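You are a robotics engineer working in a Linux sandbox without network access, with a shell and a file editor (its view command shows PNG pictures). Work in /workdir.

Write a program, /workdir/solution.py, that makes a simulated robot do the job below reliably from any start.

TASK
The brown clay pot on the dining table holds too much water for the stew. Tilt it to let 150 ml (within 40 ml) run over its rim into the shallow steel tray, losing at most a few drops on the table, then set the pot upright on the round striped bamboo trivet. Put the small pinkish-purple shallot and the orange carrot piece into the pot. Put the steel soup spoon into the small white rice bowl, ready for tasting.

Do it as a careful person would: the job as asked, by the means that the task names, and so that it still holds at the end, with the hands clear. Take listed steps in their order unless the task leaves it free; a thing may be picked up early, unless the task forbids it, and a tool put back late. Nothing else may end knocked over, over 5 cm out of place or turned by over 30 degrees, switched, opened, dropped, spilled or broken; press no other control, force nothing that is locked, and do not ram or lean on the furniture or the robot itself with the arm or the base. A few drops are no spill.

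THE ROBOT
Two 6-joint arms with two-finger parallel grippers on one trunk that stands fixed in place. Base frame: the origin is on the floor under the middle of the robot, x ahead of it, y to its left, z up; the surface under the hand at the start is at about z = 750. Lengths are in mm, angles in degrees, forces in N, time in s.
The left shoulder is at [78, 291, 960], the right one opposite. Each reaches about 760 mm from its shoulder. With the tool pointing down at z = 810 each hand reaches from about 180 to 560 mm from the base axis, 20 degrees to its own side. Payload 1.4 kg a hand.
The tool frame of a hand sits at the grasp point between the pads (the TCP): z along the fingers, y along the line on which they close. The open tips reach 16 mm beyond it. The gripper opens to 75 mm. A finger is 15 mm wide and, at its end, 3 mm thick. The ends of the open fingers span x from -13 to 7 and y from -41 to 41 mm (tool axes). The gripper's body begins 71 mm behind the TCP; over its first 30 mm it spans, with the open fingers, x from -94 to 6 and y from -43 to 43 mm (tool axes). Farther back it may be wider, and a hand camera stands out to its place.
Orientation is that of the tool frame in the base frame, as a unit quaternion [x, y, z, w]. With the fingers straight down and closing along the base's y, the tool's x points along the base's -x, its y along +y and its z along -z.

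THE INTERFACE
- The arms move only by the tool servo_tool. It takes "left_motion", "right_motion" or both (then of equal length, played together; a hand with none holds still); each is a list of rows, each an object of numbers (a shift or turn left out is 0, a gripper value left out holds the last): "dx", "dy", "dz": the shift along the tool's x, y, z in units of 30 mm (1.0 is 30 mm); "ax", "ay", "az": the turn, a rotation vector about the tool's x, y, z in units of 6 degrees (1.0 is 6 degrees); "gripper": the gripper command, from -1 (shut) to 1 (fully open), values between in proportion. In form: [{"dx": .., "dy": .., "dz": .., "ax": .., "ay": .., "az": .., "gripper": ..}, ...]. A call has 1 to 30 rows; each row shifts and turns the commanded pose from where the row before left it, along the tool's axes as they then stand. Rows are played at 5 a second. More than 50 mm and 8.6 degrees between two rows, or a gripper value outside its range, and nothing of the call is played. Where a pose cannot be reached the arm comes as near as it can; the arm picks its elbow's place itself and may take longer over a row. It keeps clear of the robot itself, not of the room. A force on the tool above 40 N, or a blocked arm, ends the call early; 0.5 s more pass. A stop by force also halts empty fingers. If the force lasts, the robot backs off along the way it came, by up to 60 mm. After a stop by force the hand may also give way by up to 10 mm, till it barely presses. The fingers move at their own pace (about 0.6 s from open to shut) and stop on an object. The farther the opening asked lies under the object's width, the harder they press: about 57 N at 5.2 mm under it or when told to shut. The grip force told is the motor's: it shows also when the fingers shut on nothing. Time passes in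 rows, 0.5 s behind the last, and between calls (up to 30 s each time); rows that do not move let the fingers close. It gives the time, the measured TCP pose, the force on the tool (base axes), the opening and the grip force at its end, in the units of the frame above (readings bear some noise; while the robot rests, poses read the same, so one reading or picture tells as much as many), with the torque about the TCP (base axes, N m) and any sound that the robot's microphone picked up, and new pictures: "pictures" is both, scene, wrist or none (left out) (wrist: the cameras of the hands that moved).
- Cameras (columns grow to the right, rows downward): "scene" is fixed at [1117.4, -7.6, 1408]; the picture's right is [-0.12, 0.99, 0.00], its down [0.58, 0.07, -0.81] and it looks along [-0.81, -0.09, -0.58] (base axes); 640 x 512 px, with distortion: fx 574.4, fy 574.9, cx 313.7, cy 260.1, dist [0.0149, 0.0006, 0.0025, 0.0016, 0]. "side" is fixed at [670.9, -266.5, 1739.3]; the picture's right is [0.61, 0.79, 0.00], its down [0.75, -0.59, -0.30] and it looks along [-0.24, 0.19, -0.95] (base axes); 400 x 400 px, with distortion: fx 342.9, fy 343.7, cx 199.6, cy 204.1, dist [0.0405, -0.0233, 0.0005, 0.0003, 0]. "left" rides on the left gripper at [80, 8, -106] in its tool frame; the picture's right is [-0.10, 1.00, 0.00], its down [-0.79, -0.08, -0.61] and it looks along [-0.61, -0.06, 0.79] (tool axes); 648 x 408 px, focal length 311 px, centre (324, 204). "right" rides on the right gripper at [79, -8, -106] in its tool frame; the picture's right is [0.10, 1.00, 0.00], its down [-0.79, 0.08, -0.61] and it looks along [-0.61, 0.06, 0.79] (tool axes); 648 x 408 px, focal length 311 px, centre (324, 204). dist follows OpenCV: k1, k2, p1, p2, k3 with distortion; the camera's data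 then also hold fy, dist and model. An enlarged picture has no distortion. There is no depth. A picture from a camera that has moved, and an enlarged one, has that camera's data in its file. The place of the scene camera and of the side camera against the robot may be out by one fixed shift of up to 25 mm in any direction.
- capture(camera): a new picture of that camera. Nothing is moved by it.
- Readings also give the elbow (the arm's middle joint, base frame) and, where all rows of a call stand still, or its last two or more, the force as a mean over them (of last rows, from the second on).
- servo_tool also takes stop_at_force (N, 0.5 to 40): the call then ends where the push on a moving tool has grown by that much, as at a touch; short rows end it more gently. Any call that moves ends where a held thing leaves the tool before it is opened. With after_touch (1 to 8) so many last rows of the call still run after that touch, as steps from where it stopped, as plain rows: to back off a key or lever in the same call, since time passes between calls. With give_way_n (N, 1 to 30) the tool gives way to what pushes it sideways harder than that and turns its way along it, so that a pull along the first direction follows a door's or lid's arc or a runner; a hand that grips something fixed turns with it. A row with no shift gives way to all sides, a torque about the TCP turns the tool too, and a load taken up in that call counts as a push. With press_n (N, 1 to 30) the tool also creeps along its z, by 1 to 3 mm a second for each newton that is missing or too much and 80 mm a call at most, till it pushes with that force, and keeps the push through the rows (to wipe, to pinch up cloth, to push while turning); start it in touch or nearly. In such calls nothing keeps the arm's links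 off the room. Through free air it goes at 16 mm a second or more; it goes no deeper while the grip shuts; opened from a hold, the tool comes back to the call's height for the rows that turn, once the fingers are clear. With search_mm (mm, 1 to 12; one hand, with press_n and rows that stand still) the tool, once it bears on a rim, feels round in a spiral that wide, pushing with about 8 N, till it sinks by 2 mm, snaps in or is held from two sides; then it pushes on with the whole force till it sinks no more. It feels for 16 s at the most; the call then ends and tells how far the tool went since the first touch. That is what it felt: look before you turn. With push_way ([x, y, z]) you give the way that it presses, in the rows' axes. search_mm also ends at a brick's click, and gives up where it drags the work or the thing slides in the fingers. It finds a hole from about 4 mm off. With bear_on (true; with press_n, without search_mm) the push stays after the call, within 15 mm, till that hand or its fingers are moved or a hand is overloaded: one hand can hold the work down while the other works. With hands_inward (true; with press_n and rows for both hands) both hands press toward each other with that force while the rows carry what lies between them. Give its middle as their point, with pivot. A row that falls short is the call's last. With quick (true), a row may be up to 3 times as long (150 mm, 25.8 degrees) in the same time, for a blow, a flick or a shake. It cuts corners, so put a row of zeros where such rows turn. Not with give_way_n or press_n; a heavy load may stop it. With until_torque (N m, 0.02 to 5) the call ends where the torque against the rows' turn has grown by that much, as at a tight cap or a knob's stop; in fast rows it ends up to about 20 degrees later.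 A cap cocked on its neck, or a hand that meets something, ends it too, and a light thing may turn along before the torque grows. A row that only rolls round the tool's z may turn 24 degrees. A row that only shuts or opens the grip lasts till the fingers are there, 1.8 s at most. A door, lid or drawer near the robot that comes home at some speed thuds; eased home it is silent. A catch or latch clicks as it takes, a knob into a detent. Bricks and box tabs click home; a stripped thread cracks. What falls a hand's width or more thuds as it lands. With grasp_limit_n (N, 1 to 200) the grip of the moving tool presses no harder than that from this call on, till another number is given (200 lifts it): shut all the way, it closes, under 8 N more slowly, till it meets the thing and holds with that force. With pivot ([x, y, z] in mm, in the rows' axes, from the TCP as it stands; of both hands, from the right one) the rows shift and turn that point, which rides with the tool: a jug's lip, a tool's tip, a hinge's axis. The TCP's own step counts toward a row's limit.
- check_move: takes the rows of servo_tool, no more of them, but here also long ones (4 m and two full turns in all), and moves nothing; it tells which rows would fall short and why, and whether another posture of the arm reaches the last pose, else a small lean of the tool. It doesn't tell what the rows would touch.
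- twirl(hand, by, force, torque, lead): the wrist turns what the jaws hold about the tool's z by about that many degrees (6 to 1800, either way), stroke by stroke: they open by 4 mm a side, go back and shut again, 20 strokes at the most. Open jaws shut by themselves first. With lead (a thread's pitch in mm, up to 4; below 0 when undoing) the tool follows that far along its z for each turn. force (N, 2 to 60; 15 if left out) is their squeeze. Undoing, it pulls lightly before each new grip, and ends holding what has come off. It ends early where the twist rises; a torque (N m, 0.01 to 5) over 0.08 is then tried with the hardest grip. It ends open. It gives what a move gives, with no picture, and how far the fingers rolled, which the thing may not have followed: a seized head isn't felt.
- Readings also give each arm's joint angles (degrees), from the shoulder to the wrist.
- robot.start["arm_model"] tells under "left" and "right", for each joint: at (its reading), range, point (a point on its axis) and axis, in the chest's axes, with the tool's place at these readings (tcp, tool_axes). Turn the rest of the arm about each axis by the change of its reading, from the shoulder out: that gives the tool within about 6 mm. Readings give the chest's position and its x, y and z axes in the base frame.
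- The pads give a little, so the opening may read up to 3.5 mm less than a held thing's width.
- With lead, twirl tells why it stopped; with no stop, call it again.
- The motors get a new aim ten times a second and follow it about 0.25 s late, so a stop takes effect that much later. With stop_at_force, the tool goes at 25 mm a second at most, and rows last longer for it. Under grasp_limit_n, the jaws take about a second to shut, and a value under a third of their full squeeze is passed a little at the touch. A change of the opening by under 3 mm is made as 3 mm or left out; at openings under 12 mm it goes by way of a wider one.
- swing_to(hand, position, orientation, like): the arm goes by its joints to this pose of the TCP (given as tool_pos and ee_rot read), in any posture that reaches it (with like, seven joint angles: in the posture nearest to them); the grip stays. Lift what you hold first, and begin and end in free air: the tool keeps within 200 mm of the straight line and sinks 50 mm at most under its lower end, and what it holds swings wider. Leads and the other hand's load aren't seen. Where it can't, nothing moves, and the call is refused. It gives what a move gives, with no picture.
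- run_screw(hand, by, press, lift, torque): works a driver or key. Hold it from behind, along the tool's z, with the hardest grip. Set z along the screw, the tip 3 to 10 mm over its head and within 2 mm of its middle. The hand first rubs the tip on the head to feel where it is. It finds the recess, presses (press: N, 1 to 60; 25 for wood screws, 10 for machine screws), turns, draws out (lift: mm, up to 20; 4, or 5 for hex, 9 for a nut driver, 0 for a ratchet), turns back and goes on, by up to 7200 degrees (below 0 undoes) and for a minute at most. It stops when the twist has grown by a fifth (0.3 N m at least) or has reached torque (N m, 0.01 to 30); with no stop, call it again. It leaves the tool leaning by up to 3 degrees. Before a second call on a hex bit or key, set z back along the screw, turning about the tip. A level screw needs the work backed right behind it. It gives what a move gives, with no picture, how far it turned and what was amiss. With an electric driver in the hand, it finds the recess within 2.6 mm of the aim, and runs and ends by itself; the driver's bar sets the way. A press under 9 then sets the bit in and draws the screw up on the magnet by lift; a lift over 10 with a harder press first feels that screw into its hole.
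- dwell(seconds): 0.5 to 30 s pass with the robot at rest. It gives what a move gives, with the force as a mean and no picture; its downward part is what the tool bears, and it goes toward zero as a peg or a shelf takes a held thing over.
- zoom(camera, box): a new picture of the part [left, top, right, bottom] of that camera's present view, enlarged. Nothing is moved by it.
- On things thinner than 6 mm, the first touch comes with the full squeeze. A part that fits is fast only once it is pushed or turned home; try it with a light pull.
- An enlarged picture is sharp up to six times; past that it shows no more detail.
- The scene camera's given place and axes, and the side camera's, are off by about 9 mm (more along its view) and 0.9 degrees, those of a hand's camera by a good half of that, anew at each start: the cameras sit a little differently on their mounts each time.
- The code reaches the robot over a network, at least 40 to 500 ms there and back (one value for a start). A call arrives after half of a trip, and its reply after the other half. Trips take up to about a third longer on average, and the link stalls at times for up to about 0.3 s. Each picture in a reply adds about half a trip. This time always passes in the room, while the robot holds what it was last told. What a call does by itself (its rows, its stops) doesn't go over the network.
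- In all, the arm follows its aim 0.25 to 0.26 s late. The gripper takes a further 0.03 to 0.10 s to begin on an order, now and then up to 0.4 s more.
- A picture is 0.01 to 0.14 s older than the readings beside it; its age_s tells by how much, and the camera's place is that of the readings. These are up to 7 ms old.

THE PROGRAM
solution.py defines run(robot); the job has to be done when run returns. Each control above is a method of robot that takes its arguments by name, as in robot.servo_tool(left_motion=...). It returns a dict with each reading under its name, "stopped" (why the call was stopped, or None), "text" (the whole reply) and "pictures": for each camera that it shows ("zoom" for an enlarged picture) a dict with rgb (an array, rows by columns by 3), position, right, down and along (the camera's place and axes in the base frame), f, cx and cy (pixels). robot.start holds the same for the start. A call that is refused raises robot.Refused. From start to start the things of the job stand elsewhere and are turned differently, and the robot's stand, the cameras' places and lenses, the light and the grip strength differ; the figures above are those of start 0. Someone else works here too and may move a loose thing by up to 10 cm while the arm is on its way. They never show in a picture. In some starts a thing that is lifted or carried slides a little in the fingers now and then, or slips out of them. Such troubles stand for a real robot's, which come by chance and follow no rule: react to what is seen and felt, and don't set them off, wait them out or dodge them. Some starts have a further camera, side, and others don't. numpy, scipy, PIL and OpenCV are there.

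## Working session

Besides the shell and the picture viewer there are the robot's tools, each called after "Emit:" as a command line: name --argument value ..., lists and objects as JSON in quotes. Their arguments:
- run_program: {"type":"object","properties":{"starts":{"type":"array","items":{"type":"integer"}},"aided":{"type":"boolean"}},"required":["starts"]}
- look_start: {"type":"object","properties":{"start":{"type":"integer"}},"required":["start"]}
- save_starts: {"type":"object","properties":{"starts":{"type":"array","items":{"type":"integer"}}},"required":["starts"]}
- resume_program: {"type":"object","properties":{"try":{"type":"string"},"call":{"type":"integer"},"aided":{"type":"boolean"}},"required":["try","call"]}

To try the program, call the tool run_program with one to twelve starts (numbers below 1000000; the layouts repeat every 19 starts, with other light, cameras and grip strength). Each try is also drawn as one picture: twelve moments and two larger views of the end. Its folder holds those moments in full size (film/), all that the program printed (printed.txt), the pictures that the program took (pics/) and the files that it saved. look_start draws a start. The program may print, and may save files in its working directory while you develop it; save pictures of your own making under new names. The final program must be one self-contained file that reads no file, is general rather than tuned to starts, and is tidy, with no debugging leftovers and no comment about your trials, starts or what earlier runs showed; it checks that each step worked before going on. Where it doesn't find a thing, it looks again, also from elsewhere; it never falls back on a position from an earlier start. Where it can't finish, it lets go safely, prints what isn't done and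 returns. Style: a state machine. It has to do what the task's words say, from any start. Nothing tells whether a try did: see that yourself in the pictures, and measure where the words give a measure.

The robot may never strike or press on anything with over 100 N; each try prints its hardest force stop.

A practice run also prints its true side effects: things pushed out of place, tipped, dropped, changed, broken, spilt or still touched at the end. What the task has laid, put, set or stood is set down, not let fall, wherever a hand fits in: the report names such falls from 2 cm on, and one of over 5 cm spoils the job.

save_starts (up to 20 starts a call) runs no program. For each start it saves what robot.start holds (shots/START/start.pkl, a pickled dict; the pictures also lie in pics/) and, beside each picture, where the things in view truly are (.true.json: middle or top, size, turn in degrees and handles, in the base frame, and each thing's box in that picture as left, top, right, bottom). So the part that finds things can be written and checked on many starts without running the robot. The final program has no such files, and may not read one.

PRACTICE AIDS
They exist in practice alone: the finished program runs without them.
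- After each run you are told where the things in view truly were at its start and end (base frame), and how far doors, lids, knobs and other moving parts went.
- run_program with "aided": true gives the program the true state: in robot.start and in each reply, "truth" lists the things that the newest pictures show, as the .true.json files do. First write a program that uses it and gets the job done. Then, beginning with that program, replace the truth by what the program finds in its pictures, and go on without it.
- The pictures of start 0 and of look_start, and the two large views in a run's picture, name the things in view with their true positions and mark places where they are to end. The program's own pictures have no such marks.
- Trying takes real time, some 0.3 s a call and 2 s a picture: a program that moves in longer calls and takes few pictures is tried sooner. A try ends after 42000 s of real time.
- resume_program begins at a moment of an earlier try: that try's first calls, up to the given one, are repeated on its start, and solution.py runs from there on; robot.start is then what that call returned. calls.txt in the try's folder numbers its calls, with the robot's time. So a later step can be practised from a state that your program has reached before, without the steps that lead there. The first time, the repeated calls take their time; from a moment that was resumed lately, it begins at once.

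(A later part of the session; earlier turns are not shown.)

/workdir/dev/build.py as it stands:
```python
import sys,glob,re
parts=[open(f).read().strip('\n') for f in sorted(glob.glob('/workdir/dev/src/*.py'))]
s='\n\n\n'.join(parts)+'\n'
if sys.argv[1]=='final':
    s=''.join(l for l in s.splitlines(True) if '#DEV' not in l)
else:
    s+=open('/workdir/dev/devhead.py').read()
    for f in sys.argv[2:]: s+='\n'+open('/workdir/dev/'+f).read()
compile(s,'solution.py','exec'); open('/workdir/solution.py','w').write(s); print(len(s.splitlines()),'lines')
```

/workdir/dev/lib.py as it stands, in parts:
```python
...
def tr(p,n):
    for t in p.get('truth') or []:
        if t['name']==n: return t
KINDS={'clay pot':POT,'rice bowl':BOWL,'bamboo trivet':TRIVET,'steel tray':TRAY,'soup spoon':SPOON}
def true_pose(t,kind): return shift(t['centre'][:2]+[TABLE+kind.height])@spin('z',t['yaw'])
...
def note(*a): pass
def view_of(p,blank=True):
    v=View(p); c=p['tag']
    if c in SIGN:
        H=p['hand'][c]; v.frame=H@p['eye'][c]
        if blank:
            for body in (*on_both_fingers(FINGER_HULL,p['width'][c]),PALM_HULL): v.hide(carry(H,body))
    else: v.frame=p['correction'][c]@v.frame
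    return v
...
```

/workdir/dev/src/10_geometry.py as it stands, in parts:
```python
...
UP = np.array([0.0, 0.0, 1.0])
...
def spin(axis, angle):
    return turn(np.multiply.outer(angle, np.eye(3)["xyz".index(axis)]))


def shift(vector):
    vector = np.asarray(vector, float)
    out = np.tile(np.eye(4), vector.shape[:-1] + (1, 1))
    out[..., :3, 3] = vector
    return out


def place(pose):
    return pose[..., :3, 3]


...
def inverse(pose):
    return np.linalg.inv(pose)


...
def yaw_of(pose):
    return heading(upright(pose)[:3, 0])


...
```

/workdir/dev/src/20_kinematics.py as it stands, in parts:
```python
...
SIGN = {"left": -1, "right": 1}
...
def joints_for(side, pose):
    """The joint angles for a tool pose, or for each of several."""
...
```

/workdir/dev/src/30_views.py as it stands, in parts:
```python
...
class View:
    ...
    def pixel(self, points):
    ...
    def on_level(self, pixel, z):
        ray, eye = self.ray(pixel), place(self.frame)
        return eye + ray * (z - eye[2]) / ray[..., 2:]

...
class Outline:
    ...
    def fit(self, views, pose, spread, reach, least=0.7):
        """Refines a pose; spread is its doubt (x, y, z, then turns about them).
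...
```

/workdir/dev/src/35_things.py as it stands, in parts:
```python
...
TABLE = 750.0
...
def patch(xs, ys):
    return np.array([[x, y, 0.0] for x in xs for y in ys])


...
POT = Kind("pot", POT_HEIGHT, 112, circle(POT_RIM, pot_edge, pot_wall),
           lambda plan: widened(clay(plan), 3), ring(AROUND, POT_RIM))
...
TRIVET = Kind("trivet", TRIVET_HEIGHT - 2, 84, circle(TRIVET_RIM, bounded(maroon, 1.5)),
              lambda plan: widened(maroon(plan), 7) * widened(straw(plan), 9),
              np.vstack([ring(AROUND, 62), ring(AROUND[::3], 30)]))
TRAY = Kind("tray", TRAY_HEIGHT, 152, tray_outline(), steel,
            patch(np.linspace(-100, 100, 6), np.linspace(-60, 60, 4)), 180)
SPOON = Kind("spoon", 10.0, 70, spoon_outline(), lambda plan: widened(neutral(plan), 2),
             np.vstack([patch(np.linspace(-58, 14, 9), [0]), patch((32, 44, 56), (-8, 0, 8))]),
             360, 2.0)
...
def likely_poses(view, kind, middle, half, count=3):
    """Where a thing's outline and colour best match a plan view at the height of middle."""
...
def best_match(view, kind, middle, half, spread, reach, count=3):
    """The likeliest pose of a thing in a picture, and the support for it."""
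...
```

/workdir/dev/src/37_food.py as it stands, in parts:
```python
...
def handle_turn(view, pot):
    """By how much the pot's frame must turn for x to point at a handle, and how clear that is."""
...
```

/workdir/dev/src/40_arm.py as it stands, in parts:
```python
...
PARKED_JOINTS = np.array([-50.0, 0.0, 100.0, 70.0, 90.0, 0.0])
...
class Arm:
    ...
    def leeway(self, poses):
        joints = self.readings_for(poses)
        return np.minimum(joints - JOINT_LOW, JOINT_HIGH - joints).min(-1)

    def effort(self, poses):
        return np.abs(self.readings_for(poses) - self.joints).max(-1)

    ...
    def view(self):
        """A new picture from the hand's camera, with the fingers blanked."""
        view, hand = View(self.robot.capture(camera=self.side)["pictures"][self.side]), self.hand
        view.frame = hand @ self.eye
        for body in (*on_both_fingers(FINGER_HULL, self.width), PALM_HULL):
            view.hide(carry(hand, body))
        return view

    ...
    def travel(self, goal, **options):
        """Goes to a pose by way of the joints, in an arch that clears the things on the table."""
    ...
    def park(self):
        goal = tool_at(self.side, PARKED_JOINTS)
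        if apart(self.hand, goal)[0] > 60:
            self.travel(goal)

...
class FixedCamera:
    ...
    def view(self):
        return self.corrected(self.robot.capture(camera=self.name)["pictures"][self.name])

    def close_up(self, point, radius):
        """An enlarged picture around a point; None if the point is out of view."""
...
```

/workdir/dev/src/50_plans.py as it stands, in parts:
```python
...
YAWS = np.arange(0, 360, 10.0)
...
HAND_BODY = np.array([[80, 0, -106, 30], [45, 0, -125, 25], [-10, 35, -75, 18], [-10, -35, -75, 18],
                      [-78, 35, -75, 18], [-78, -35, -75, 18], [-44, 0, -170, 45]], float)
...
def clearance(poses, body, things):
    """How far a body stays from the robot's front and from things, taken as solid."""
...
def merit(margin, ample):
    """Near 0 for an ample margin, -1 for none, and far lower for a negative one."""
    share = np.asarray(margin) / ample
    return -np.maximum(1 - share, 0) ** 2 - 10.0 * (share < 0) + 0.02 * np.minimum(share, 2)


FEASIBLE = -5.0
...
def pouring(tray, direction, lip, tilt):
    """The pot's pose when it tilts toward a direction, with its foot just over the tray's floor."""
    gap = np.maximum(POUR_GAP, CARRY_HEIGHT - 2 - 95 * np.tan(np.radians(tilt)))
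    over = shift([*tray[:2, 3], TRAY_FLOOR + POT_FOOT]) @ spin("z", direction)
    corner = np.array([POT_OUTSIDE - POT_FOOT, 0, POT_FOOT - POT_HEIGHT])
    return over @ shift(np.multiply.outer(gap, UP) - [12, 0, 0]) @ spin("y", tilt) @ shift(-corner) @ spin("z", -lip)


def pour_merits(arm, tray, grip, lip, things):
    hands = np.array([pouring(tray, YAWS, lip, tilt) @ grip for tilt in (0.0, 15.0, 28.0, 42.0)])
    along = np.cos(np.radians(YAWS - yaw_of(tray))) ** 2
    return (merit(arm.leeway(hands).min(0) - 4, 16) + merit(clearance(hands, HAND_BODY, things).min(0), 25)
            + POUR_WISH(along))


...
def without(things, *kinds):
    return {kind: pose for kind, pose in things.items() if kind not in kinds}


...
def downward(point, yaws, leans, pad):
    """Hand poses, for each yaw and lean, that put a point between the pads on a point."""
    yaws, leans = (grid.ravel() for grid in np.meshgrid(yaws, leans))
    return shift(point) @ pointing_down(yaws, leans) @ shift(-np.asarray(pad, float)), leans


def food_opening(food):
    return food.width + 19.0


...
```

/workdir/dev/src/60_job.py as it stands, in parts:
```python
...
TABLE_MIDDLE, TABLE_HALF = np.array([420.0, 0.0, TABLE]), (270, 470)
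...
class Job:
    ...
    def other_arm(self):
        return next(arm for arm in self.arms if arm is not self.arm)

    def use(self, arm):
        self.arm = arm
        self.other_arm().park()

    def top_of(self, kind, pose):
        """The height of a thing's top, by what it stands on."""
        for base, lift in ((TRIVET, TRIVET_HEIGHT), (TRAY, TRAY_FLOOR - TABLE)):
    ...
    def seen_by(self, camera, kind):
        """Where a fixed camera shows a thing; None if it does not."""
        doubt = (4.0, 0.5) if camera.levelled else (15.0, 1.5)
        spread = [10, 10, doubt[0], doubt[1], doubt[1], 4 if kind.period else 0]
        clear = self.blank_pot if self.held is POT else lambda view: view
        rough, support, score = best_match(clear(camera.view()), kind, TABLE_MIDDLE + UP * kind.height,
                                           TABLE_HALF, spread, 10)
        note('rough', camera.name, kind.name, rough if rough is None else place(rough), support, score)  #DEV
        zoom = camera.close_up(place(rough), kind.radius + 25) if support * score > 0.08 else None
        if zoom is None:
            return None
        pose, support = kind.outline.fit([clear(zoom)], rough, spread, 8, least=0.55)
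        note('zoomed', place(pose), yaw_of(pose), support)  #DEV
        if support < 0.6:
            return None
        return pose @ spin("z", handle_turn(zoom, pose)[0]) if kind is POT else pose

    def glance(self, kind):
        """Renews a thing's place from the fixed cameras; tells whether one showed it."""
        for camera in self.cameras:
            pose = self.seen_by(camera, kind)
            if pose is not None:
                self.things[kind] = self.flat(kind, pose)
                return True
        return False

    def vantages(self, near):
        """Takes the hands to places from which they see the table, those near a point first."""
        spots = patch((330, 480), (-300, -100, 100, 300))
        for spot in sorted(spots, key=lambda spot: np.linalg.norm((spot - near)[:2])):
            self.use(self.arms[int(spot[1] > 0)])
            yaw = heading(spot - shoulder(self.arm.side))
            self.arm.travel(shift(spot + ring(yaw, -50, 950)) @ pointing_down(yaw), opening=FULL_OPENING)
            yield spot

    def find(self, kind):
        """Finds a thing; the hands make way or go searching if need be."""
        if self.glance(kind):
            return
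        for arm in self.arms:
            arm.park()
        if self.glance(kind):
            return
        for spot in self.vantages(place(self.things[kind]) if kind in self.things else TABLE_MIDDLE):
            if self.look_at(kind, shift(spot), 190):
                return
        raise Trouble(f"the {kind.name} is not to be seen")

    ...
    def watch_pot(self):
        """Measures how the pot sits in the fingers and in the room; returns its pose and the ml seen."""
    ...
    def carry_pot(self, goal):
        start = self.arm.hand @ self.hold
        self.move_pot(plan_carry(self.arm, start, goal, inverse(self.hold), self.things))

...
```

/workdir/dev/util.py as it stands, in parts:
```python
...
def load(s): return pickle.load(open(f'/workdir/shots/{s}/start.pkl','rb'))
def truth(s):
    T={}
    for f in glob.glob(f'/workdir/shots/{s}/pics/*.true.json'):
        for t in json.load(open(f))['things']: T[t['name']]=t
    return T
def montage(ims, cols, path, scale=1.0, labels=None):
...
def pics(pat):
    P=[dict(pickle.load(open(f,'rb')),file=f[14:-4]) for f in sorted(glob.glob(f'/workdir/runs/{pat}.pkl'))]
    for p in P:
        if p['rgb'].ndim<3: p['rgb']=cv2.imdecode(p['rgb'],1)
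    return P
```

```bash
cd /workdir/dev; ls ../runs ../runs/006_start5 ../shots; grep -v '   \.' ../runs/006_start5/log.txt | head -60; for s in 0 1 2 7 8; do grep -E 'rough|zoomed' ../runs/006_start$s/log.txt | head -16; echo; done
```

```text
../runs:
002_start0
003_start0
004_start0
005_start0
005_start1
005_start11
005_start14
005_start2
005_start5
005_start7
005_start8
006_start0
006_start1
006_start2
006_start5
006_start7
006_start8

../runs/006_start5:
calls.txt
film
film.png
log.txt
p003_scene.pkl
p004_zscene.pkl
p005_side.pkl
p006_zside.pkl
p007_scene.pkl
p008_zscene.pkl
p009_scene.pkl
p010_zscene.pkl
p011_scene.pkl
p012_side.pkl
p013_scene.pkl
p014_side.pkl
p015_scene.pkl
p016_zscene.pkl
p017_side.pkl
p018_zside.pkl
p019_scene.pkl
p020_zscene.pkl
p021_scene.pkl
p022_zscene.pkl
p023_scene.pkl
p024_side.pkl
p025_scene.pkl
p026_side.pkl
p027_scene.pkl
p028_zscene.pkl
p029_side.pkl
p030_zside.pkl
p031_scene.pkl
p032_zscene.pkl
p033_scene.pkl
p034_zscene.pkl
p035_scene.pkl
p036_side.pkl
p037_scene.pkl
p038_side.pkl
p039_scene.pkl
p040_zscene.pkl
p041_side.pkl
p042_zside.pkl
p043_scene.pkl
p044_zscene.pkl
p045_scene.pkl
p046_zscene.pkl
p047_scene.pkl
p048_side.pkl
p049_scene.pkl
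p050_side.pkl
p051_scene.pkl
p052_zscene.pkl
p053_side.pkl
p054_zside.pkl
p055_scene.pkl
p056_zscene.pkl
p057_scene.pkl
p058_zscene.pkl
p059_scene.pkl
p060_side.pkl
p061_scene.pkl
p062_side.pkl
p063_scene.pkl
p064_zscene.pkl
p065_side.pkl
p066_zside.pkl
p067_scene.pkl
p068_zscene.pkl
p069_scene.pkl
p070_zscene.pkl
p071_scene.pkl
p072_side.pkl
p073_scene.pkl
p074_side.pkl
p075_scene.pkl
p076_zscene.pkl
p077_side.pkl
p078_zside.pkl
p079_scene.pkl
p080_zscene.pkl
p081_scene.pkl
p082_zscene.pkl
p083_scene.pkl
p084_side.pkl
p085_scene.pkl
p086_side.pkl
pics
printed.txt
solution.py

../shots:
0
1
10
11
12
13
14
15
16
17
18
2
3
4
5
6
7
8
9
0.0 #0 STATE survey
3.8 #1 moved right 15 short [-0.2  0.1  0.1 -0.1  0.1  0. ] miss [-1.  -0.9 -0.8] q [-50.  -0. 100.  70.  90.  -0.]
6.8 #2 moved left 12 short [ 0.2  0.1 -0.3  0.3 -0.4  0.2] miss [ 1.8 -1.3  0.9] q [-50.  -0. 100.  70.  90.  -0.]
6.8 #3       truth [[shallot [466.00 220.00 778.00] 79.00 39] [carrot pi [470.00 179.00 775.00] 90.00 0] [soup spoo [232.00 -125.00 754.00] -39.00 0]]
6.8 #3 rough scene pot [450.4   2.2 827.2] 0.97 0.72
6.8 #4       truth [[shallot [466.00 220.00 778.00] 79.00 39] [carrot pi [470.00 179.00 775.00] 90.00 0] [soup spoo [232.00 -125.00 754.00] -39.00 0]]
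6.8 #4 zoomed [455.3  -2.9 839.3] 0.00 1.00
6.8 #5       truth [[shallot [466.00 220.00 778.00] 79.00 39] [carrot pi [470.00 179.00 775.00] 90.00 0] [soup spoo [232.00 -125.00 754.00] -39.00 0]]
6.8 #5 rough side pot [457.9  17.3 791.5] 0.42 0.41
6.8 #6       truth [[shallot [466.00 220.00 778.00] 79.00 39] [carrot pi [470.00 179.00 775.00] 90.00 0] [soup spoo [232.00 -125.00 754.00] -39.00 0]]
6.8 #6 zoomed [457.8  14.3 801.2] -0.10 0.97
6.8 #7       truth [[shallot [466.00 220.00 778.00] 79.00 39] [carrot pi [470.00 179.00 775.00] 90.00 0] [soup spoo [232.00 -125.00 754.00] -39.00 0]]
6.8 #7 rough scene pot [454.9  -2.7 809.2] 0.99 0.72
6.8 #8       truth [[shallot [466.00 220.00 778.00] 79.00 39] [carrot pi [470.00 179.00 775.00] 90.00 0] [soup spoo [232.00 -125.00 754.00] -39.00 0]]
6.8 #8 zoomed [455.3  -2.9 809.9] 0.00 1.00
6.8 #9       truth [[shallot [466.00 220.00 778.00] 79.00 39] [carrot pi [470.00 179.00 775.00] 90.00 0] [soup spoo [232.00 -125.00 754.00] -39.00 0]]
6.8 #9 rough scene tray [ 434.7 -281.2  779. ] 0.89 0.83
6.8 #10       truth [[shallot [466.00 220.00 778.00] 79.00 39] [carrot pi [470.00 179.00 775.00] 90.00 0] [soup spoo [232.00 -125.00 754.00] -39.00 0]]
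6.8 #10 zoomed [ 430.8 -280.1  769.2] 85.13 0.97
6.8 #11       truth [[shallot [466.00 220.00 778.00] 79.00 39] [carrot pi [470.00 179.00 775.00] 90.00 0] [soup spoo [232.00 -125.00 754.00] -39.00 0]]
6.8 #11 rough scene trivet [280.5 231.3 752.5] 0.04 0.64
6.8 #12       truth [[shallot [466.00 220.00 778.00] 79.00 39] [carrot pi [470.00 179.00 775.00] 90.00 0] [soup spoo [232.00 -125.00 754.00] -39.00 0]]
6.8 #12 rough side trivet [278.7 246.6 761.9] 0.01 0.62
6.8 #13       truth [[shallot [466.00 220.00 778.00] 79.00 39] [carrot pi [470.00 179.00 775.00] 90.00 0] [soup spoo [232.00 -125.00 754.00] -39.00 0]]
6.8 #13 rough scene trivet [280.8 231.3 752.6] 0.03 0.64
6.8 #14       truth [[shallot [466.00 220.00 778.00] 79.00 39] [carrot pi [470.00 179.00 775.00] 90.00 0] [soup spoo [232.00 -125.00 754.00] -39.00 0]]
6.8 #14 rough side trivet [278.7 247.9 759.5] 0.01 0.62
6.8 #14 STATE recover
6.8 #14 STATE survey
6.8 #15       truth [[shallot [466.00 220.00 778.00] 79.00 39] [carrot pi [470.00 179.00 775.00] 90.00 0] [soup spoo [232.00 -125.00 754.00] -39.00 0]]
6.8 #15 rough scene pot [455.3  -3.1 810.1] 0.98 0.72
6.8 #16       truth [[shallot [466.00 220.00 778.00] 79.00 39] [carrot pi [470.00 179.00 775.00] 90.00 0] [soup spoo [232.00 -125.00 754.00] -39.00 0]]
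6.8 #16 zoomed [455.2  -2.8 809.8] 0.00 1.00
6.8 #17       truth [[shallot [466.00 220.00 778.00] 79.00 39] [carrot pi [470.00 179.00 775.00] 90.00 0] [soup spoo [232.00 -125.00 754.00] -39.00 0]]
6.8 #17 rough side pot [458.3  18.1 796.4] 0.46 0.41
6.8 #18       truth [[shallot [466.00 220.00 778.00] 79.00 39] [carrot pi [470.00 179.00 775.00] 90.00 0] [soup spoo [232.00 -125.00 754.00] -39.00 0]]
6.8 #18 zoomed [457.9  14.4 809.6] -0.01 0.97
6.8 #19       truth [[shallot [466.00 220.00 778.00] 79.00 39] [carrot pi [470.00 179.00 775.00] 90.00 0] [soup spoo [232.00 -125.00 754.00] -39.00 0]]
6.8 #19 rough scene pot [454.5  -2.1 808.2] 0.96 0.72
6.8 #20       truth [[shallot [466.00 220.00 778.00] 79.00 39] [carrot pi [470.00 179.00 775.00] 90.00 0] [soup spoo [232.00 -125.00 754.00] -39.00 0]]
6.8 #20 zoomed [455.3  -2.8 810.1] 0.00 1.00
6.8 #21       truth [[shallot [466.00 220.00 778.00] 79.00 39] [carrot pi [470.00 179.00 775.00] 90.00 0] [soup spoo [232.00 -125.00 754.00] -39.00 0]]
6.8 #21 rough scene tray [ 434.8 -281.2  779.3] 0.89 0.83
6.8 #22       truth [[shallot [466.00 220.00 778.00] 79.00 39] [carrot pi [470.00 179.00 775.00] 90.00 0] [soup spoo [232.00 -125.00 754.00] -39.00 0]]
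6.8 #22 zoomed [ 430.9 -280.1  769.4] 85.12 0.97
6.8 #23       truth [[shallot [466.00 220.00 778.00] 79.00 39] [carrot pi [470.00 179.00 775.00] 90.00 0] [soup spoo [232.00 -125.00 754.00] -39.00 0]]
6.8 #23 rough scene trivet [280.5 231.5 752.1] 0.03 0.64
6.8 #24       truth [[shallot [466.00 220.00 778.00] 79.00 39] [carrot pi [470.00 179.00 775.00] 90.00 0] [soup spoo [232.00 -125.00 754.00] -39.00 0]]
6.8 #24 rough side trivet [278.5 248.6 758.1] 0.01 0.62
6.8 #25       truth [[shallot [466.00 220.00 778.00] 79.00 39] [carrot pi [470.00 179.00 775.00] 90.00 0] [soup spoo [232.00 -125.00 754.00] -39.00 0]]
6.8 #25 rough scene trivet [280.9 231.1 752.7] 0.04 0.65
6.8 #26       truth [[shallot [466.00 220.00 778.00] 79.00 39] [carrot pi [470.00 179.00 775.00] 90.00 0] [soup spoo [232.00 -125.00 754.00] -39.00 0]]
6.8 #26 rough side trivet [278.6 246.2 763.1] 0.02 0.62
6.8 #26 STATE recover
6.8 #26 STATE survey
6.8 #27       truth [[shallot [466.00 220.00 778.00] 79.00 39] [carrot pi [470.00 179.00 775.00] 90.00 0] [soup spoo [232.00 -125.00 754.00] -39.00 0]]
6.8 #27 rough scene pot [455.1  -2.8 809.8] 0.98 0.72
6.8 #28       truth [[shallot [466.00 220.00 778.00] 79.00 39] [carrot pi [470.00 179.00 775.00] 90.00 0] [soup spoo [232.00 -125.00 754.00] -39.00 0]]
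6.8 #28 zoomed [455.3  -2.9 810.1] 0.00 1.00
6.8 #29       truth [[shallot [466.00 220.00 778.00] 79.00 39] [carrot pi [470.00 179.00 775.00] 90.00 0] [soup spoo [232.00 -125.00 754.00] -39.00 0]]
7.5 #3 rough scene pot [528.2  -7.3 817.4] 1.00 0.81
7.5 #4 zoomed [528.6  -7.5 818.5] -0.01 1.00
7.5 #5 rough side pot [523.2 -12.6 804.2] 0.47 0.49
7.5 #6 zoomed [524.8 -15.  812.8] 0.00 0.97
7.5 #7 rough scene pot [528.2  -7.3 808.8] 1.00 0.81
7.5 #8 zoomed [528.5  -7.5 810. ] -0.00 1.00
7.5 #9 rough scene tray [ 418.  -307.7  763. ] 0.67 0.77
7.5 #10 zoomed [ 418.7 -306.   764.4] 115.81 0.91
7.5 #11 rough scene trivet [323.5 147.4 749.9] 0.23 0.51
7.5 #12 zoomed [328.4 146.6 754.3] -0.01 0.88
7.5 #13 rough scene rice bowl [558.1 198.6 812.6] 0.60 0.71
7.5 #14 zoomed [556.7 199.2 811.2] -0.00 0.92
7.5 #15 rough scene spoon [269.4   9.6 751.6] 0.53 0.53
7.5 #16 zoomed [272.7   7.2 752.9] -85.39 0.58
7.5 #17 rough side spoon [351.8 -59.2 762. ] 0.35 0.74
7.5 #18 zoomed [353.3 -58.8 762.9] -44.85 1.00

7.8 #3 rough scene pot [490.5  86.8 811.4] 0.98 0.77
7.8 #4 zoomed [491.4  85.9 813.4] -0.00 1.00
7.8 #5 rough side pot [520.3  74.7 813. ] 0.88 0.68
7.8 #6 zoomed [520.2  74.7 813.8] 0.01 0.98
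7.8 #7 rough scene pot [490.6  86.7 808. ] 0.98 0.78
7.8 #8 zoomed [491.5  85.8 810.1] -0.00 1.00
7.8 #9 rough scene tray [ 555.7 -166.5  781.3] 0.89 0.82
7.8 #10 zoomed [ 549.3 -163.3  768.4] 23.82 0.97
7.8 #11 rough scene trivet [286.8 306.8 751. ] 0.23 0.69
7.8 #12 zoomed [292.2 302.5 759.8] 0.01 0.86
7.8 #13 rough scene rice bowl [510.7 293.1 820.4] 0.79 0.78
7.8 #14 zoomed [504.9 299.8 810.6] -0.00 1.00
7.8 #15 rough scene spoon [293.7  63.9 766.3] 0.58 0.71
7.8 #16 zoomed [284.7  70.5 753.5] -36.71 1.00
7.8 #17 rough scene rice bowl [509.4 294.8 818. ] 0.79 0.78
7.8 #18 zoomed [504.9 299.8 810.5] -0.00 1.00

7.0 #3 rough scene pot [524.2  35.6 820.5] 0.98 0.76
7.0 #4 zoomed [524.   34.4 821.2] -0.00 1.00
7.0 #5 rough side pot [508.8  39.7 804.6] 0.27 0.51
7.0 #6 zoomed [512.8  37.  807.6] 0.01 0.93
7.0 #7 rough scene pot [524.1  35.6 809.2] 0.98 0.78
7.0 #8 zoomed [523.9  34.3 809.9] -0.00 1.00
7.0 #9 rough scene tray [ 468.5 -255.8  764.4] 0.43 0.72
7.0 #10 zoomed [ 469.9 -255.1  765.8] 64.18 0.94
7.0 #11 rough scene trivet [377.1 259.3 759.4] 0.34 0.72
7.0 #12 zoomed [373.7 256.2 754.9] -0.01 0.82
7.0 #13 rough scene rice bowl [572.  236.3 814.2] 0.95 0.81
7.0 #14 zoomed [571.3 234.8 812.5] 0.00 0.89
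7.0 #15 rough scene spoon [394.5  90.4 780.1] 0.85 0.77
7.0 #16 zoomed [394.   88.7 778.2] 135.45 0.96
7.0 #17 rough scene rice bowl [572.  236.4 814.2] 0.95 0.81
7.0 #18 zoomed [571.3 234.8 812.5] 0.00 0.89

6.5 #3 rough scene pot [555.1  -3.3 834.3] 0.99 0.76
6.5 #4 zoomed [555.3  -3.8 835.3] -0.00 1.00
6.5 #5 rough side pot [556.1   1.6 771.7] 0.78 0.64
6.5 #6 zoomed [556.9   2.3 775.2] 0.07 1.00
6.5 #7 rough scene pot [555.   -3.2 808.8] 0.98 0.78
6.5 #8 zoomed [555.4  -3.9 810.1] 0.00 1.00
6.5 #9 rough scene tray [ 595.5 -254.5  774.1] 0.91 0.85
6.5 #10 zoomed [ 593.  -252.8  766.7] 89.75 0.97
6.5 #11 rough scene trivet [400.  216.3 750.5] 0.17 0.66
6.5 #12 zoomed [403.3 208.6 759. ] 0.00 0.72
6.5 #13 rough scene rice bowl [580.2 190.7 817.9] 0.50 0.63
6.5 #14 zoomed [576.9 198.2 809.9] -0.00 0.92
6.5 #15 rough scene spoon [ 394.1 -180.8  768. ] 0.91 0.81
6.5 #16 zoomed [ 382.1 -174.2  748.5] -146.23 1.00
6.5 #17 rough scene rice bowl [579.9 191.3 817.2] 0.50 0.64
6.5 #18 zoomed [576.9 198.2 809.9] -0.00 0.93

7.7 #3 rough scene pot [358.2  19.5 822. ] 0.97 0.78
7.7 #4 zoomed [363.   20.9 828.9] -0.00 1.00
7.7 #5 rough side pot [364.1   6.8 824. ] 0.70 0.64
7.7 #6 zoomed [363.    8.2 818.8] 0.00 1.00
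7.7 #7 rough scene pot [358.4  19.6 803.1] 0.97 0.80
7.7 #8 zoomed [363.1  21.  810.2] -0.00 1.00
7.7 #9 rough scene tray [ 422.2 -274.1  779.7] 0.80 0.80
7.7 #10 zoomed [ 417.5 -279.9  771.9] 102.70 0.94
7.7 #11 rough scene trivet [271.4 206.  757.1] 0.46 0.70
7.7 #12 zoomed [271.2 206.2 757.4] -0.00 0.89
7.7 #13 rough scene rice bowl [458.  190.  815.4] 1.00 0.86
7.7 #14 zoomed [455.9 189.7 812.3] -0.00 1.00
7.7 #15 rough scene spoon [ 244.7 -197.2  763.2] 0.65 0.76
7.7 #16 zoomed [ 241.7 -200.2  758.6] 91.05 1.00
7.7 #17 rough scene rice bowl [457.9 190.  815.4] 1.00 0.87
7.7 #18 zoomed [455.9 189.7 812.3] -0.00 1.00
```

```bash
cd /workdir/dev; cat > t21.py <<'E'
from lib import *
ims=[]
for pat in ('006_start5/p011_scene','006_start5/p012_side'):
    p=pics(pat)[0]; v=view_of(p); t=tr(p,'bamboo trivet'); P=true_pose(t,TRIVET); u=v.pixel(place(P)).astype(int)
    c=p['rgb'][max(u[1]-60,0):u[1]+60,max(u[0]-70,0):u[0]+70]; ims.append(cv2.resize(c,None,fx=4,fy=4,interpolation=cv2.INTER_CUBIC))
for pat in ('006_start0/p012_zscene','006_start7/p012_zscene'):
    ims.append(cv2.resize(pics(pat)[0]['rgb'],(560,480)))
montage(ims,2,'../view/a.png')
E
python3 t21.py
```

```text
(no output)
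```

View /workdir/view/a.png

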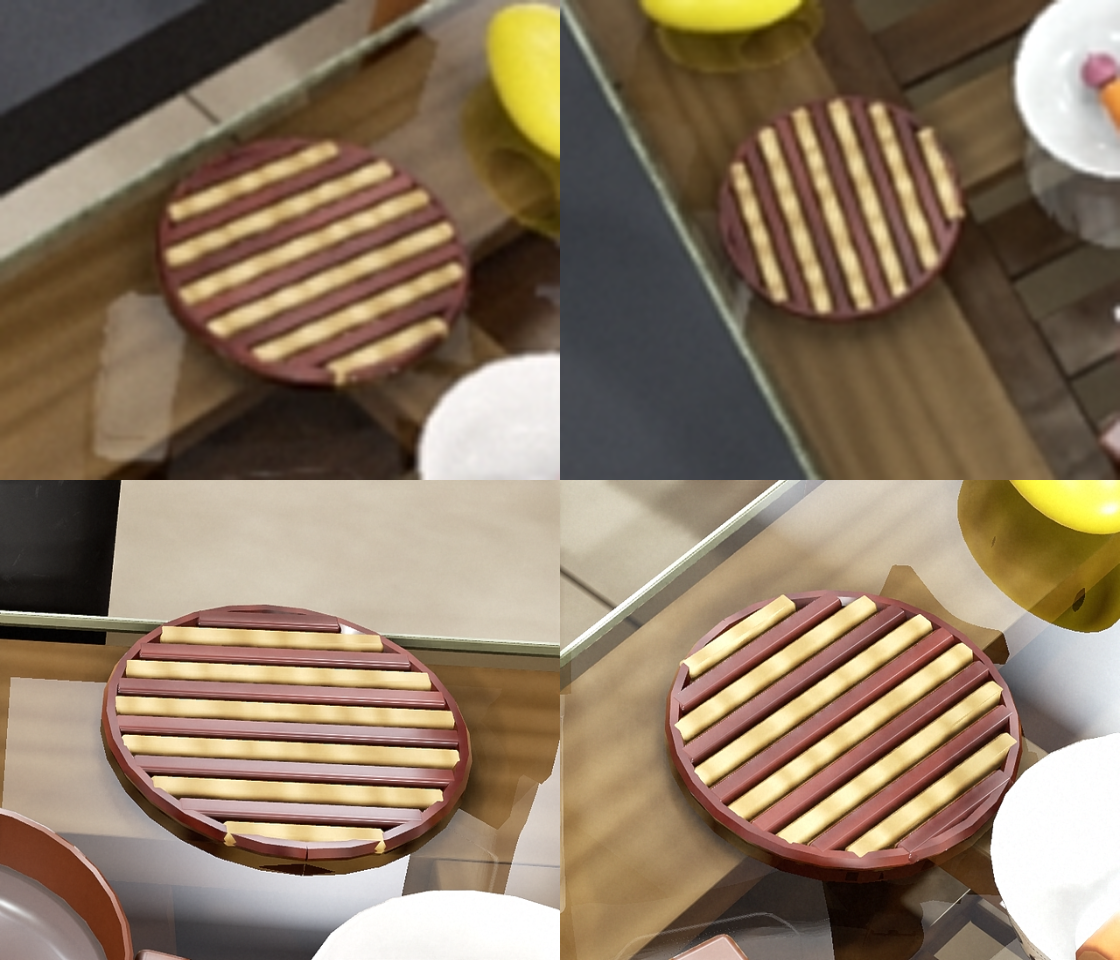

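```bash
cd /workdir/dev; python3 - <<'E'
import re
p='src/60_job.py'; s=open(p).read()
a=s.index("        rough, support, score = best_match(clear(camera.view())"); b=s.index("    def glance(self, kind):")
s=s[:a]+'''        for rough, score in likely_poses(clear(camera.view()), kind, TABLE_MIDDLE + UP * kind.height, TABLE_HALF):
            zoom = camera.close_up(place(rough), kind.radius + 25) if score > 0.3 else None
            if zoom is not None:
                pose, support = kind.outline.fit([clear(zoom)], rough, spread, 12, least=0.55)
                note('zoomed', camera.name, kind.name, place(pose), yaw_of(pose), score, support)  #DEV
                if support > (0.7 if kind is SPOON else 0.6):
                    return pose @ spin("z", handle_turn(zoom, pose)[0]) if kind is POT else pose
        return None

'''+s[b:]
a=s.index("    def vantages(self, near):"); b=s.index("    def find(self, kind):")
s=s[:a]+'''    def vantages(self, near):
        """Takes the hands to places from which they see the table, those near a point first."""
        spots = patch((300, 430, 560), (-300, -100, 100, 300)) + UP * TABLE
        for spot in sorted(spots, key=lambda spot: np.linalg.norm((spot - near)[:2])):
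            arms = self.arms if self.held is None else [self.arm]
            worth, arm, pose = max((plan_vantage(arm, spot, self.things) for arm in arms), key=lambda plan: plan[0])
            if worth > FEASIBLE and self.held is not POT:
                self.use(arm)
                arm.travel(pose)
                yield spot

'''+s[b:]
s=s.replace('''        for arm in self.arms:
            arm.park()
        if self.glance(kind):''','''        self.other_arm().park()
        if self.held is None:
            self.arm.park()
        if self.glance(kind):''')
open(p,'w').write(s)
p='src/50_plans.py'; s=open(p).read()
s=s.replace('''def food_opening(food):''','''def plan_vantage(arm, spot, things):
    """The merit, the arm and the pose for a good look at a spot of the table."""
    poses, leans = downward(spot, YAWS, (0, 10, 20, 30), (25, 0, 160))
    merits = (merit(arm.leeway(poses) - 2, 14) + merit(clearance(poses, HAND_BODY, things), 20)
              - 0.01 * leans - 0.002 * arm.effort(poses))
    return merits.max(), arm, poses[np.argmax(merits)]


def food_opening(food):''')
open(p,'w').write(s)
E
cat > t22.py <<'E'
from lib import *
# zoom verification straight from the coarse pose
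for st in (0,1,2,5,7,8):
    P=pics(f'006_start{st}/p0[01]*')
    for w,z in zip(P,P[1:]):
        if '_z' not in z['file'] or '_z' in w['file'] or w['tag'] in SIGN: continue
        vw,vz=view_of(w),view_of(z); c=vz.on_level(vz.centre,780)
        name,kind=min(KINDS.items(),key=lambda k: np.linalg.norm(np.array(tr(w,k[0])['centre'][:2])-c[:2]) if tr(w,k[0]) else 999)
        lev=np.abs(z['correction'][z['tag']]-np.eye(4)).max()>0; d=(4,0.5) if lev else (15,1.5)
        L=likely_poses(vw,kind,TABLE_MIDDLE+UP*kind.height,TABLE_HALF)
        pose,sup=kind.outline.fit([vz],L[0][0],[10,10,d[0],d[1],d[1],4 if kind.period else 0],12,least=0.55)
        print(z['file'],name,[round(float(s),2) for _,s in L],round(sup,2),place(pose)-place(true_pose(tr(w,name),kind)))
print({n:(t['size'],t['centre'][2]) for n,t in truth(0).items()})
E
python3 t22.py
```

```text
006_start0/p004_zscene soup spoon [0.69, 0.55, 0.55] 0.82 [-21.07   7.38  -2.41]
006_start0/p006_zside soup spoon [0.73, 0.51, 0.51] 0.88 [-21.32   6.62 -17.15]
006_start0/p008_zscene soup spoon [0.69, 0.55, 0.53] 0.78 [-15.84   6.88  -6.7 ]
006_start0/p010_zscene soup spoon [0.68, 0.55, 0.53] 0.23 [-7.7   7.93  0.56]
006_start0/p012_zscene soup spoon [0.69, 0.54, 0.53] 0.0 [-6.  8.  0.]
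006_start0/p014_zscene soup spoon [0.69, 0.55, 0.53] 0.0 [-6.  8.  0.]
006_start0/p016_zscene soup spoon [0.68, 0.55, 0.53] 0.85 [-21.27   7.07 -10.63]
006_start0/p018_zside soup spoon [0.74, 0.52, 0.51] 1.0 [-14.8    1.26   2.67]
006_start1/p004_zscene clay pot [0.77, 0.52, 0.27] 1.0 [-13.55   8.85   3.5 ]
006_start1/p006_zside soup spoon [0.7, 0.51, 0.48] 0.63 [17.08 -0.53  8.36]
006_start1/p008_zscene clay pot [0.78, 0.52, 0.28] 1.0 [-13.44   8.77   0.25]
006_start1/p010_zscene clay pot [0.77, 0.51, 0.28] 0.67 [-11.74   6.89   3.5 ]
006_start1/p012_zscene clay pot [0.77, 0.51, 0.28] 0.0 [-13.   7.   0.]
006_start1/p014_zscene clay pot [0.77, 0.52, 0.27] 0.18 [-13.25   8.57   0.49]
006_start1/p016_zscene clay pot [0.77, 0.52, 0.28] 0.35 [-13.51   8.77  -0.01]
006_start1/p018_zscene clay pot [0.77, 0.51, 0.27] 0.18 [-13.2    8.53   0.51]
006_start2/p004_zscene soup spoon [0.77, 0.51, 0.49] 0.94 [12.42  3.46 21.78]
006_start2/p006_zside clay pot [0.51, 0.43, 0.13] 0.93 [-7.11 -2.93 -3.23]
006_start2/p008_zscene soup spoon [0.77, 0.51, 0.5] 0.92 [15.28  3.58 11.27]
006_start2/p010_zscene soup spoon [0.77, 0.51, 0.5] 0.4 [11.75 -4.92  3.31]
006_start2/p012_zscene soup spoon [0.77, 0.51, 0.5] 1.0 [ 9.16 -1.18  5.28]
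006_start2/p014_zscene soup spoon [0.77, 0.51, 0.5] 0.0 [ 7. -4.  0.]
006_start2/p016_zscene soup spoon [0.77, 0.51, 0.5] 0.91 [ 8.01 -2.65  4.01]
006_start2/p018_zscene soup spoon [0.77, 0.51, 0.5] 0.0 [ 7. -4.  0.]
006_start5/p004_zscene soup spoon [0.64, 0.53, 0.52] 0.0 [-8. 19.  0.]
006_start5/p006_zside clay pot [0.41, 0.4, 0.12] 0.94 [13.12 21.76 -4.62]
006_start5/p008_zscene soup spoon [0.64, 0.53, 0.53] 0.0 [10.  9.  0.]
006_start5/p010_zscene soup spoon [0.64, 0.53, 0.53] 0.5 [10.86  6.1   1.37]
006_start5/p016_zscene soup spoon [0.64, 0.53, 0.53] 0.0 [10.  9.  0.]
006_start5/p018_zside clay pot [0.41, 0.4, 0.13] 0.98 [13.85 23.36 -0.18]
006_start7/p004_zscene clay pot [0.76, 0.47, 0.18] 1.0 [ 5.31  7.16 25.26]
006_start7/p006_zside clay pot [0.64, 0.51, 0.16] 1.0 [ 6.96 13.95 -4.01]
006_start7/p008_zscene clay pot [0.78, 0.51, 0.18] 1.0 [5.34 7.11 0.08]
006_start7/p010_zscene clay pot [0.78, 0.5, 0.18] 0.73 [7.33 3.55 5.65]
006_start7/p012_zscene clay pot [0.78, 0.5, 0.19] 0.0 [5. 5. 0.]
006_start7/p014_zscene clay pot [0.78, 0.51, 0.19] 0.27 [ 4.32  7.98 -1.26]
006_start7/p016_zscene clay pot [0.78, 0.5, 0.18] 0.0 [5. 5. 0.]
006_start7/p018_zscene clay pot [0.78, 0.5, 0.18] 0.27 [ 4.35  7.91 -1.15]
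006_start8/p004_zscene soup spoon [0.75, 0.54, 0.53] 1.0 [-5.39  0.25 25.49]
006_start8/p006_zside clay pot [0.64, 0.5, 0.19] 1.0 [-12.01 -13.82   8.73]
006_start8/p008_zscene soup spoon [0.76, 0.54, 0.54] 1.0 [-3.79  0.52  5.08]
006_start8/p010_zscene soup spoon [0.76, 0.54, 0.54] 0.98 [-6.83 -2.33  1.23]
006_start8/p012_zscene soup spoon [0.76, 0.55, 0.54] 0.0 [-5. -1.  0.]
006_start8/p014_zscene soup spoon [0.76, 0.55, 0.54] 0.0 [-5. -1.  0.]
006_start8/p016_zscene soup spoon [0.76, 0.55, 0.54] 1.0 [-8.46 -2.55 -0.37]
006_start8/p018_zscene soup spoon [0.76, 0.55, 0.55] 0.0 [-5. -1.  0.]
{'clay pot': ([214.0, 143.0, 60.0], 780.0), 'steel tray': ([260.0, 180.0, 18.0], 759.0), 'bamboo trivet': ([166.0, 166.0, 8.0], 754.0), 'shallot': ([32.0, 28.0, 27.0], 778.0), 'carrot piece': ([45.0, 25.0, 25.0], 775.0), 'soup spoon': ([136.0, 36.0, 9.0], 754.0), 'rice bowl': ([144.0, 144.0, 63.0], 782.0), 'yellow mango': ([120.0, 70.0, 57.0], 778.0)}
```

```bash
cd /workdir/dev; sed -i 's/c=vz.on_level(vz.centre,780)/c=vz.on_level(np.array(vz.lab.shape[1::-1])\/2,780)/' t22.py; python3 t22.py | grep -v 'clay pot' | cut -c1-110; cat > t23.py <<'E'
from lib import *
class A:
    def __init__(s,side): s.side=side
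    def leeway(s,p): return leeway(s.side,p)
    def effort(s,p): return np.abs(joints_for(s.side,p)-PARKED_JOINTS).max(-1)
for spot in patch((300,430,560),(-300,-100,100,300))+UP*TABLE:
    print(spot,[(round(float(m),2),place(p).round()) for m,_,p in (plan_vantage(A(s),spot,{}) for s in SIGN)])
E
python3 t23.py
```

```text
006_start0/p010_zscene steel tray [0.77, 0.55, 0.54] 0.91 [-10.18   6.08  -3.4 ]
006_start0/p012_zscene bamboo trivet [0.51, 0.11, 0.11] 0.88 [-11.75   6.65  -1.88]
006_start0/p014_zscene rice bowl [0.71, 0.39, 0.36] 0.92 [-13.32   9.18  -1.84]
006_start0/p016_zscene soup spoon [0.68, 0.55, 0.53] 0.85 [-21.27   7.07 -10.63]
006_start0/p018_zside soup spoon [0.74, 0.52, 0.51] 1.0 [-14.8    1.26   2.67]
006_start1/p010_zscene steel tray [0.82, 0.32, 0.32] 0.97 [-12.73   8.67   0.37]
006_start1/p012_zscene bamboo trivet [0.69, 0.09, 0.08] 0.86 [-9.64  4.3   4.02]
006_start1/p014_zscene rice bowl [0.78, 0.3, 0.29] 1.0 [-15.07   9.79  -2.45]
006_start1/p016_zscene soup spoon [0.71, 0.54, 0.53] 1.0 [-17.63  10.87  -7.05]
006_start1/p018_zscene rice bowl [0.78, 0.3, 0.3] 1.0 [-15.08   9.81  -2.47]
006_start2/p010_zscene steel tray [0.72, 0.33, 0.32] 0.94 [ 6.95 -7.85 -2.07]
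006_start2/p012_zscene bamboo trivet [0.72, 0.09, 0.09] 0.8 [ 0.86 -8.45 -1.6 ]
006_start2/p014_zscene rice bowl [0.81, 0.27, 0.26] 0.89 [ 1.25 -5.2  -0.5 ]
006_start2/p016_zscene soup spoon [0.77, 0.51, 0.5] 0.91 [ 8.01 -2.65  4.01]
006_start2/p018_zscene rice bowl [0.81, 0.27, 0.26] 0.89 [ 1.25 -5.21 -0.5 ]
006_start5/p010_zscene steel tray [0.83, 0.4, 0.34] 0.97 [8.81 5.93 1.15]
006_start7/p010_zscene steel tray [0.85, 0.44, 0.39] 0.97 [ 2.05  7.18 -1.32]
006_start7/p012_zscene bamboo trivet [0.66, 0.1, 0.07] 0.72 [10.34  4.65  3.01]
006_start7/p014_zscene rice bowl [0.63, 0.31, 0.3] 0.92 [ 6.87  8.19 -3.05]
006_start7/p016_zscene soup spoon [0.81, 0.56, 0.54] 1.0 [ -2.05  12.32 -10.15]
006_start7/p018_zscene rice bowl [0.64, 0.31, 0.31] 0.92 [ 6.85  8.23 -3.1 ]
006_start8/p010_zscene steel tray [0.8, 0.44, 0.42] 0.94 [-6.48  1.03  3.86]
006_start8/p012_zscene bamboo trivet [0.7, 0.13, 0.12] 0.89 [-10.75  -1.78   1.43]
006_start8/p014_zscene rice bowl [0.86, 0.37, 0.33] 1.0 [-14.06  -0.32  -0.71]
006_start8/p016_zscene soup spoon [0.76, 0.55, 0.54] 1.0 [-8.46 -2.55 -0.37]
006_start8/p018_zscene rice bowl [0.87, 0.36, 0.33] 1.0 [-14.07  -0.32  -0.73]
[ 300. -300.  750.] [(-12.32, array([ 280., -245.,  901.])), (-0.01, array([ 316., -319.,  910.]))]
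[ 300. -100.  750.] [(-0.33, array([300., -69., 909.])), (-0.09, array([ 316., -119.,  910.]))]
[300. 100. 750.] [(-0.09, array([316., 119., 910.])), (-0.33, array([300.,  69., 909.]))]
[300. 300. 750.] [(-0.01, array([316., 319., 910.])), (-12.32, array([280., 245., 901.]))]
[ 430. -300.  750.] [(-131.76, array([ 401., -249.,  901.])), (-0.07, array([ 439., -277.,  910.]))]
[ 430. -100.  750.] [(-0.33, array([414., -73., 909.])), (-0.16, array([ 434., -125.,  910.]))]
[430. 100. 750.] [(-0.16, array([434., 125., 910.])), (-0.33, array([414.,  73., 909.]))]
[430. 300. 750.] [(-0.07, array([439., 323., 910.])), (-131.76, array([401., 249., 901.]))]
[ 560. -300.  750.] [(-617.09, array([ 522., -255.,  901.])), (-0.22, array([ 531., -311.,  909.]))]
[ 560. -100.  750.] [(-0.74, array([515., -62., 901.])), (-0.27, array([ 533., -116.,  909.]))]
[560. 100. 750.] [(-0.27, array([533., 116., 909.])), (-0.74, array([515.,  62., 901.]))]
[560. 300. 750.] [(-0.22, array([531., 311., 909.])), (-617.09, array([522., 255., 901.]))]
```

```bash
cd /workdir/dev; python3 - <<'E'
from util import *
T={s:load(s)['left_tool_pos'] for s in range(19)}
open('starts.py','w').write('STARTS='+repr({s:list(v) for s,v in T.items()})+'''
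def start_number(robot):
    return min(STARTS,key=lambda s: np.linalg.norm(np.subtract(STARTS[s],robot.start['left_tool_pos'])))
''')
E
cat > wet.py <<'E'
WATCH=('clay pot',)
def setup(job,robot):
    global POUR_WISH,POUR_PACE
    n=start_number(robot)
    wish,POUR_PACE={0:(.6,.2),1:(-.6,.2),2:(.6,.1),5:(.6,.4),7:(-.6,.1),11:(-.6,.4)}.get(n,(0,.2))
    POUR_WISH=lambda along: wish*(along-(wish>0))
    note('variant',n,wish,POUR_PACE)
    if n==8:
        job.todo=job.todo[:2]
        def carry_to_tray():
            job.real=job.things[TRAY]; job.things[TRAY]=shift([*job.cleared[:2],768])
            tray,grip=job.things[TRAY],inverse(job.hold)
            m=pour_merits(job.arm,tray,grip,job.lip,without(job.things,TRAY))-0.02*job.arm.effort(pouring(tray,YAWS,job.lip,0.0)@grip)
            job.direction=YAWS[m.argmax()]; job.carry_pot(pouring(tray,job.direction,job.lip,0.0)); job.watch_pot(); return job.pour
        job.carry_to_tray=carry_to_tray
        old=job.stand_pot
        def stand_pot(): job.things[TRAY]=job.real; return old()
        job.stand_pot=stand_pot
E
python3 build.py dev starts.py wet.py
```

```text
1827 lines
```

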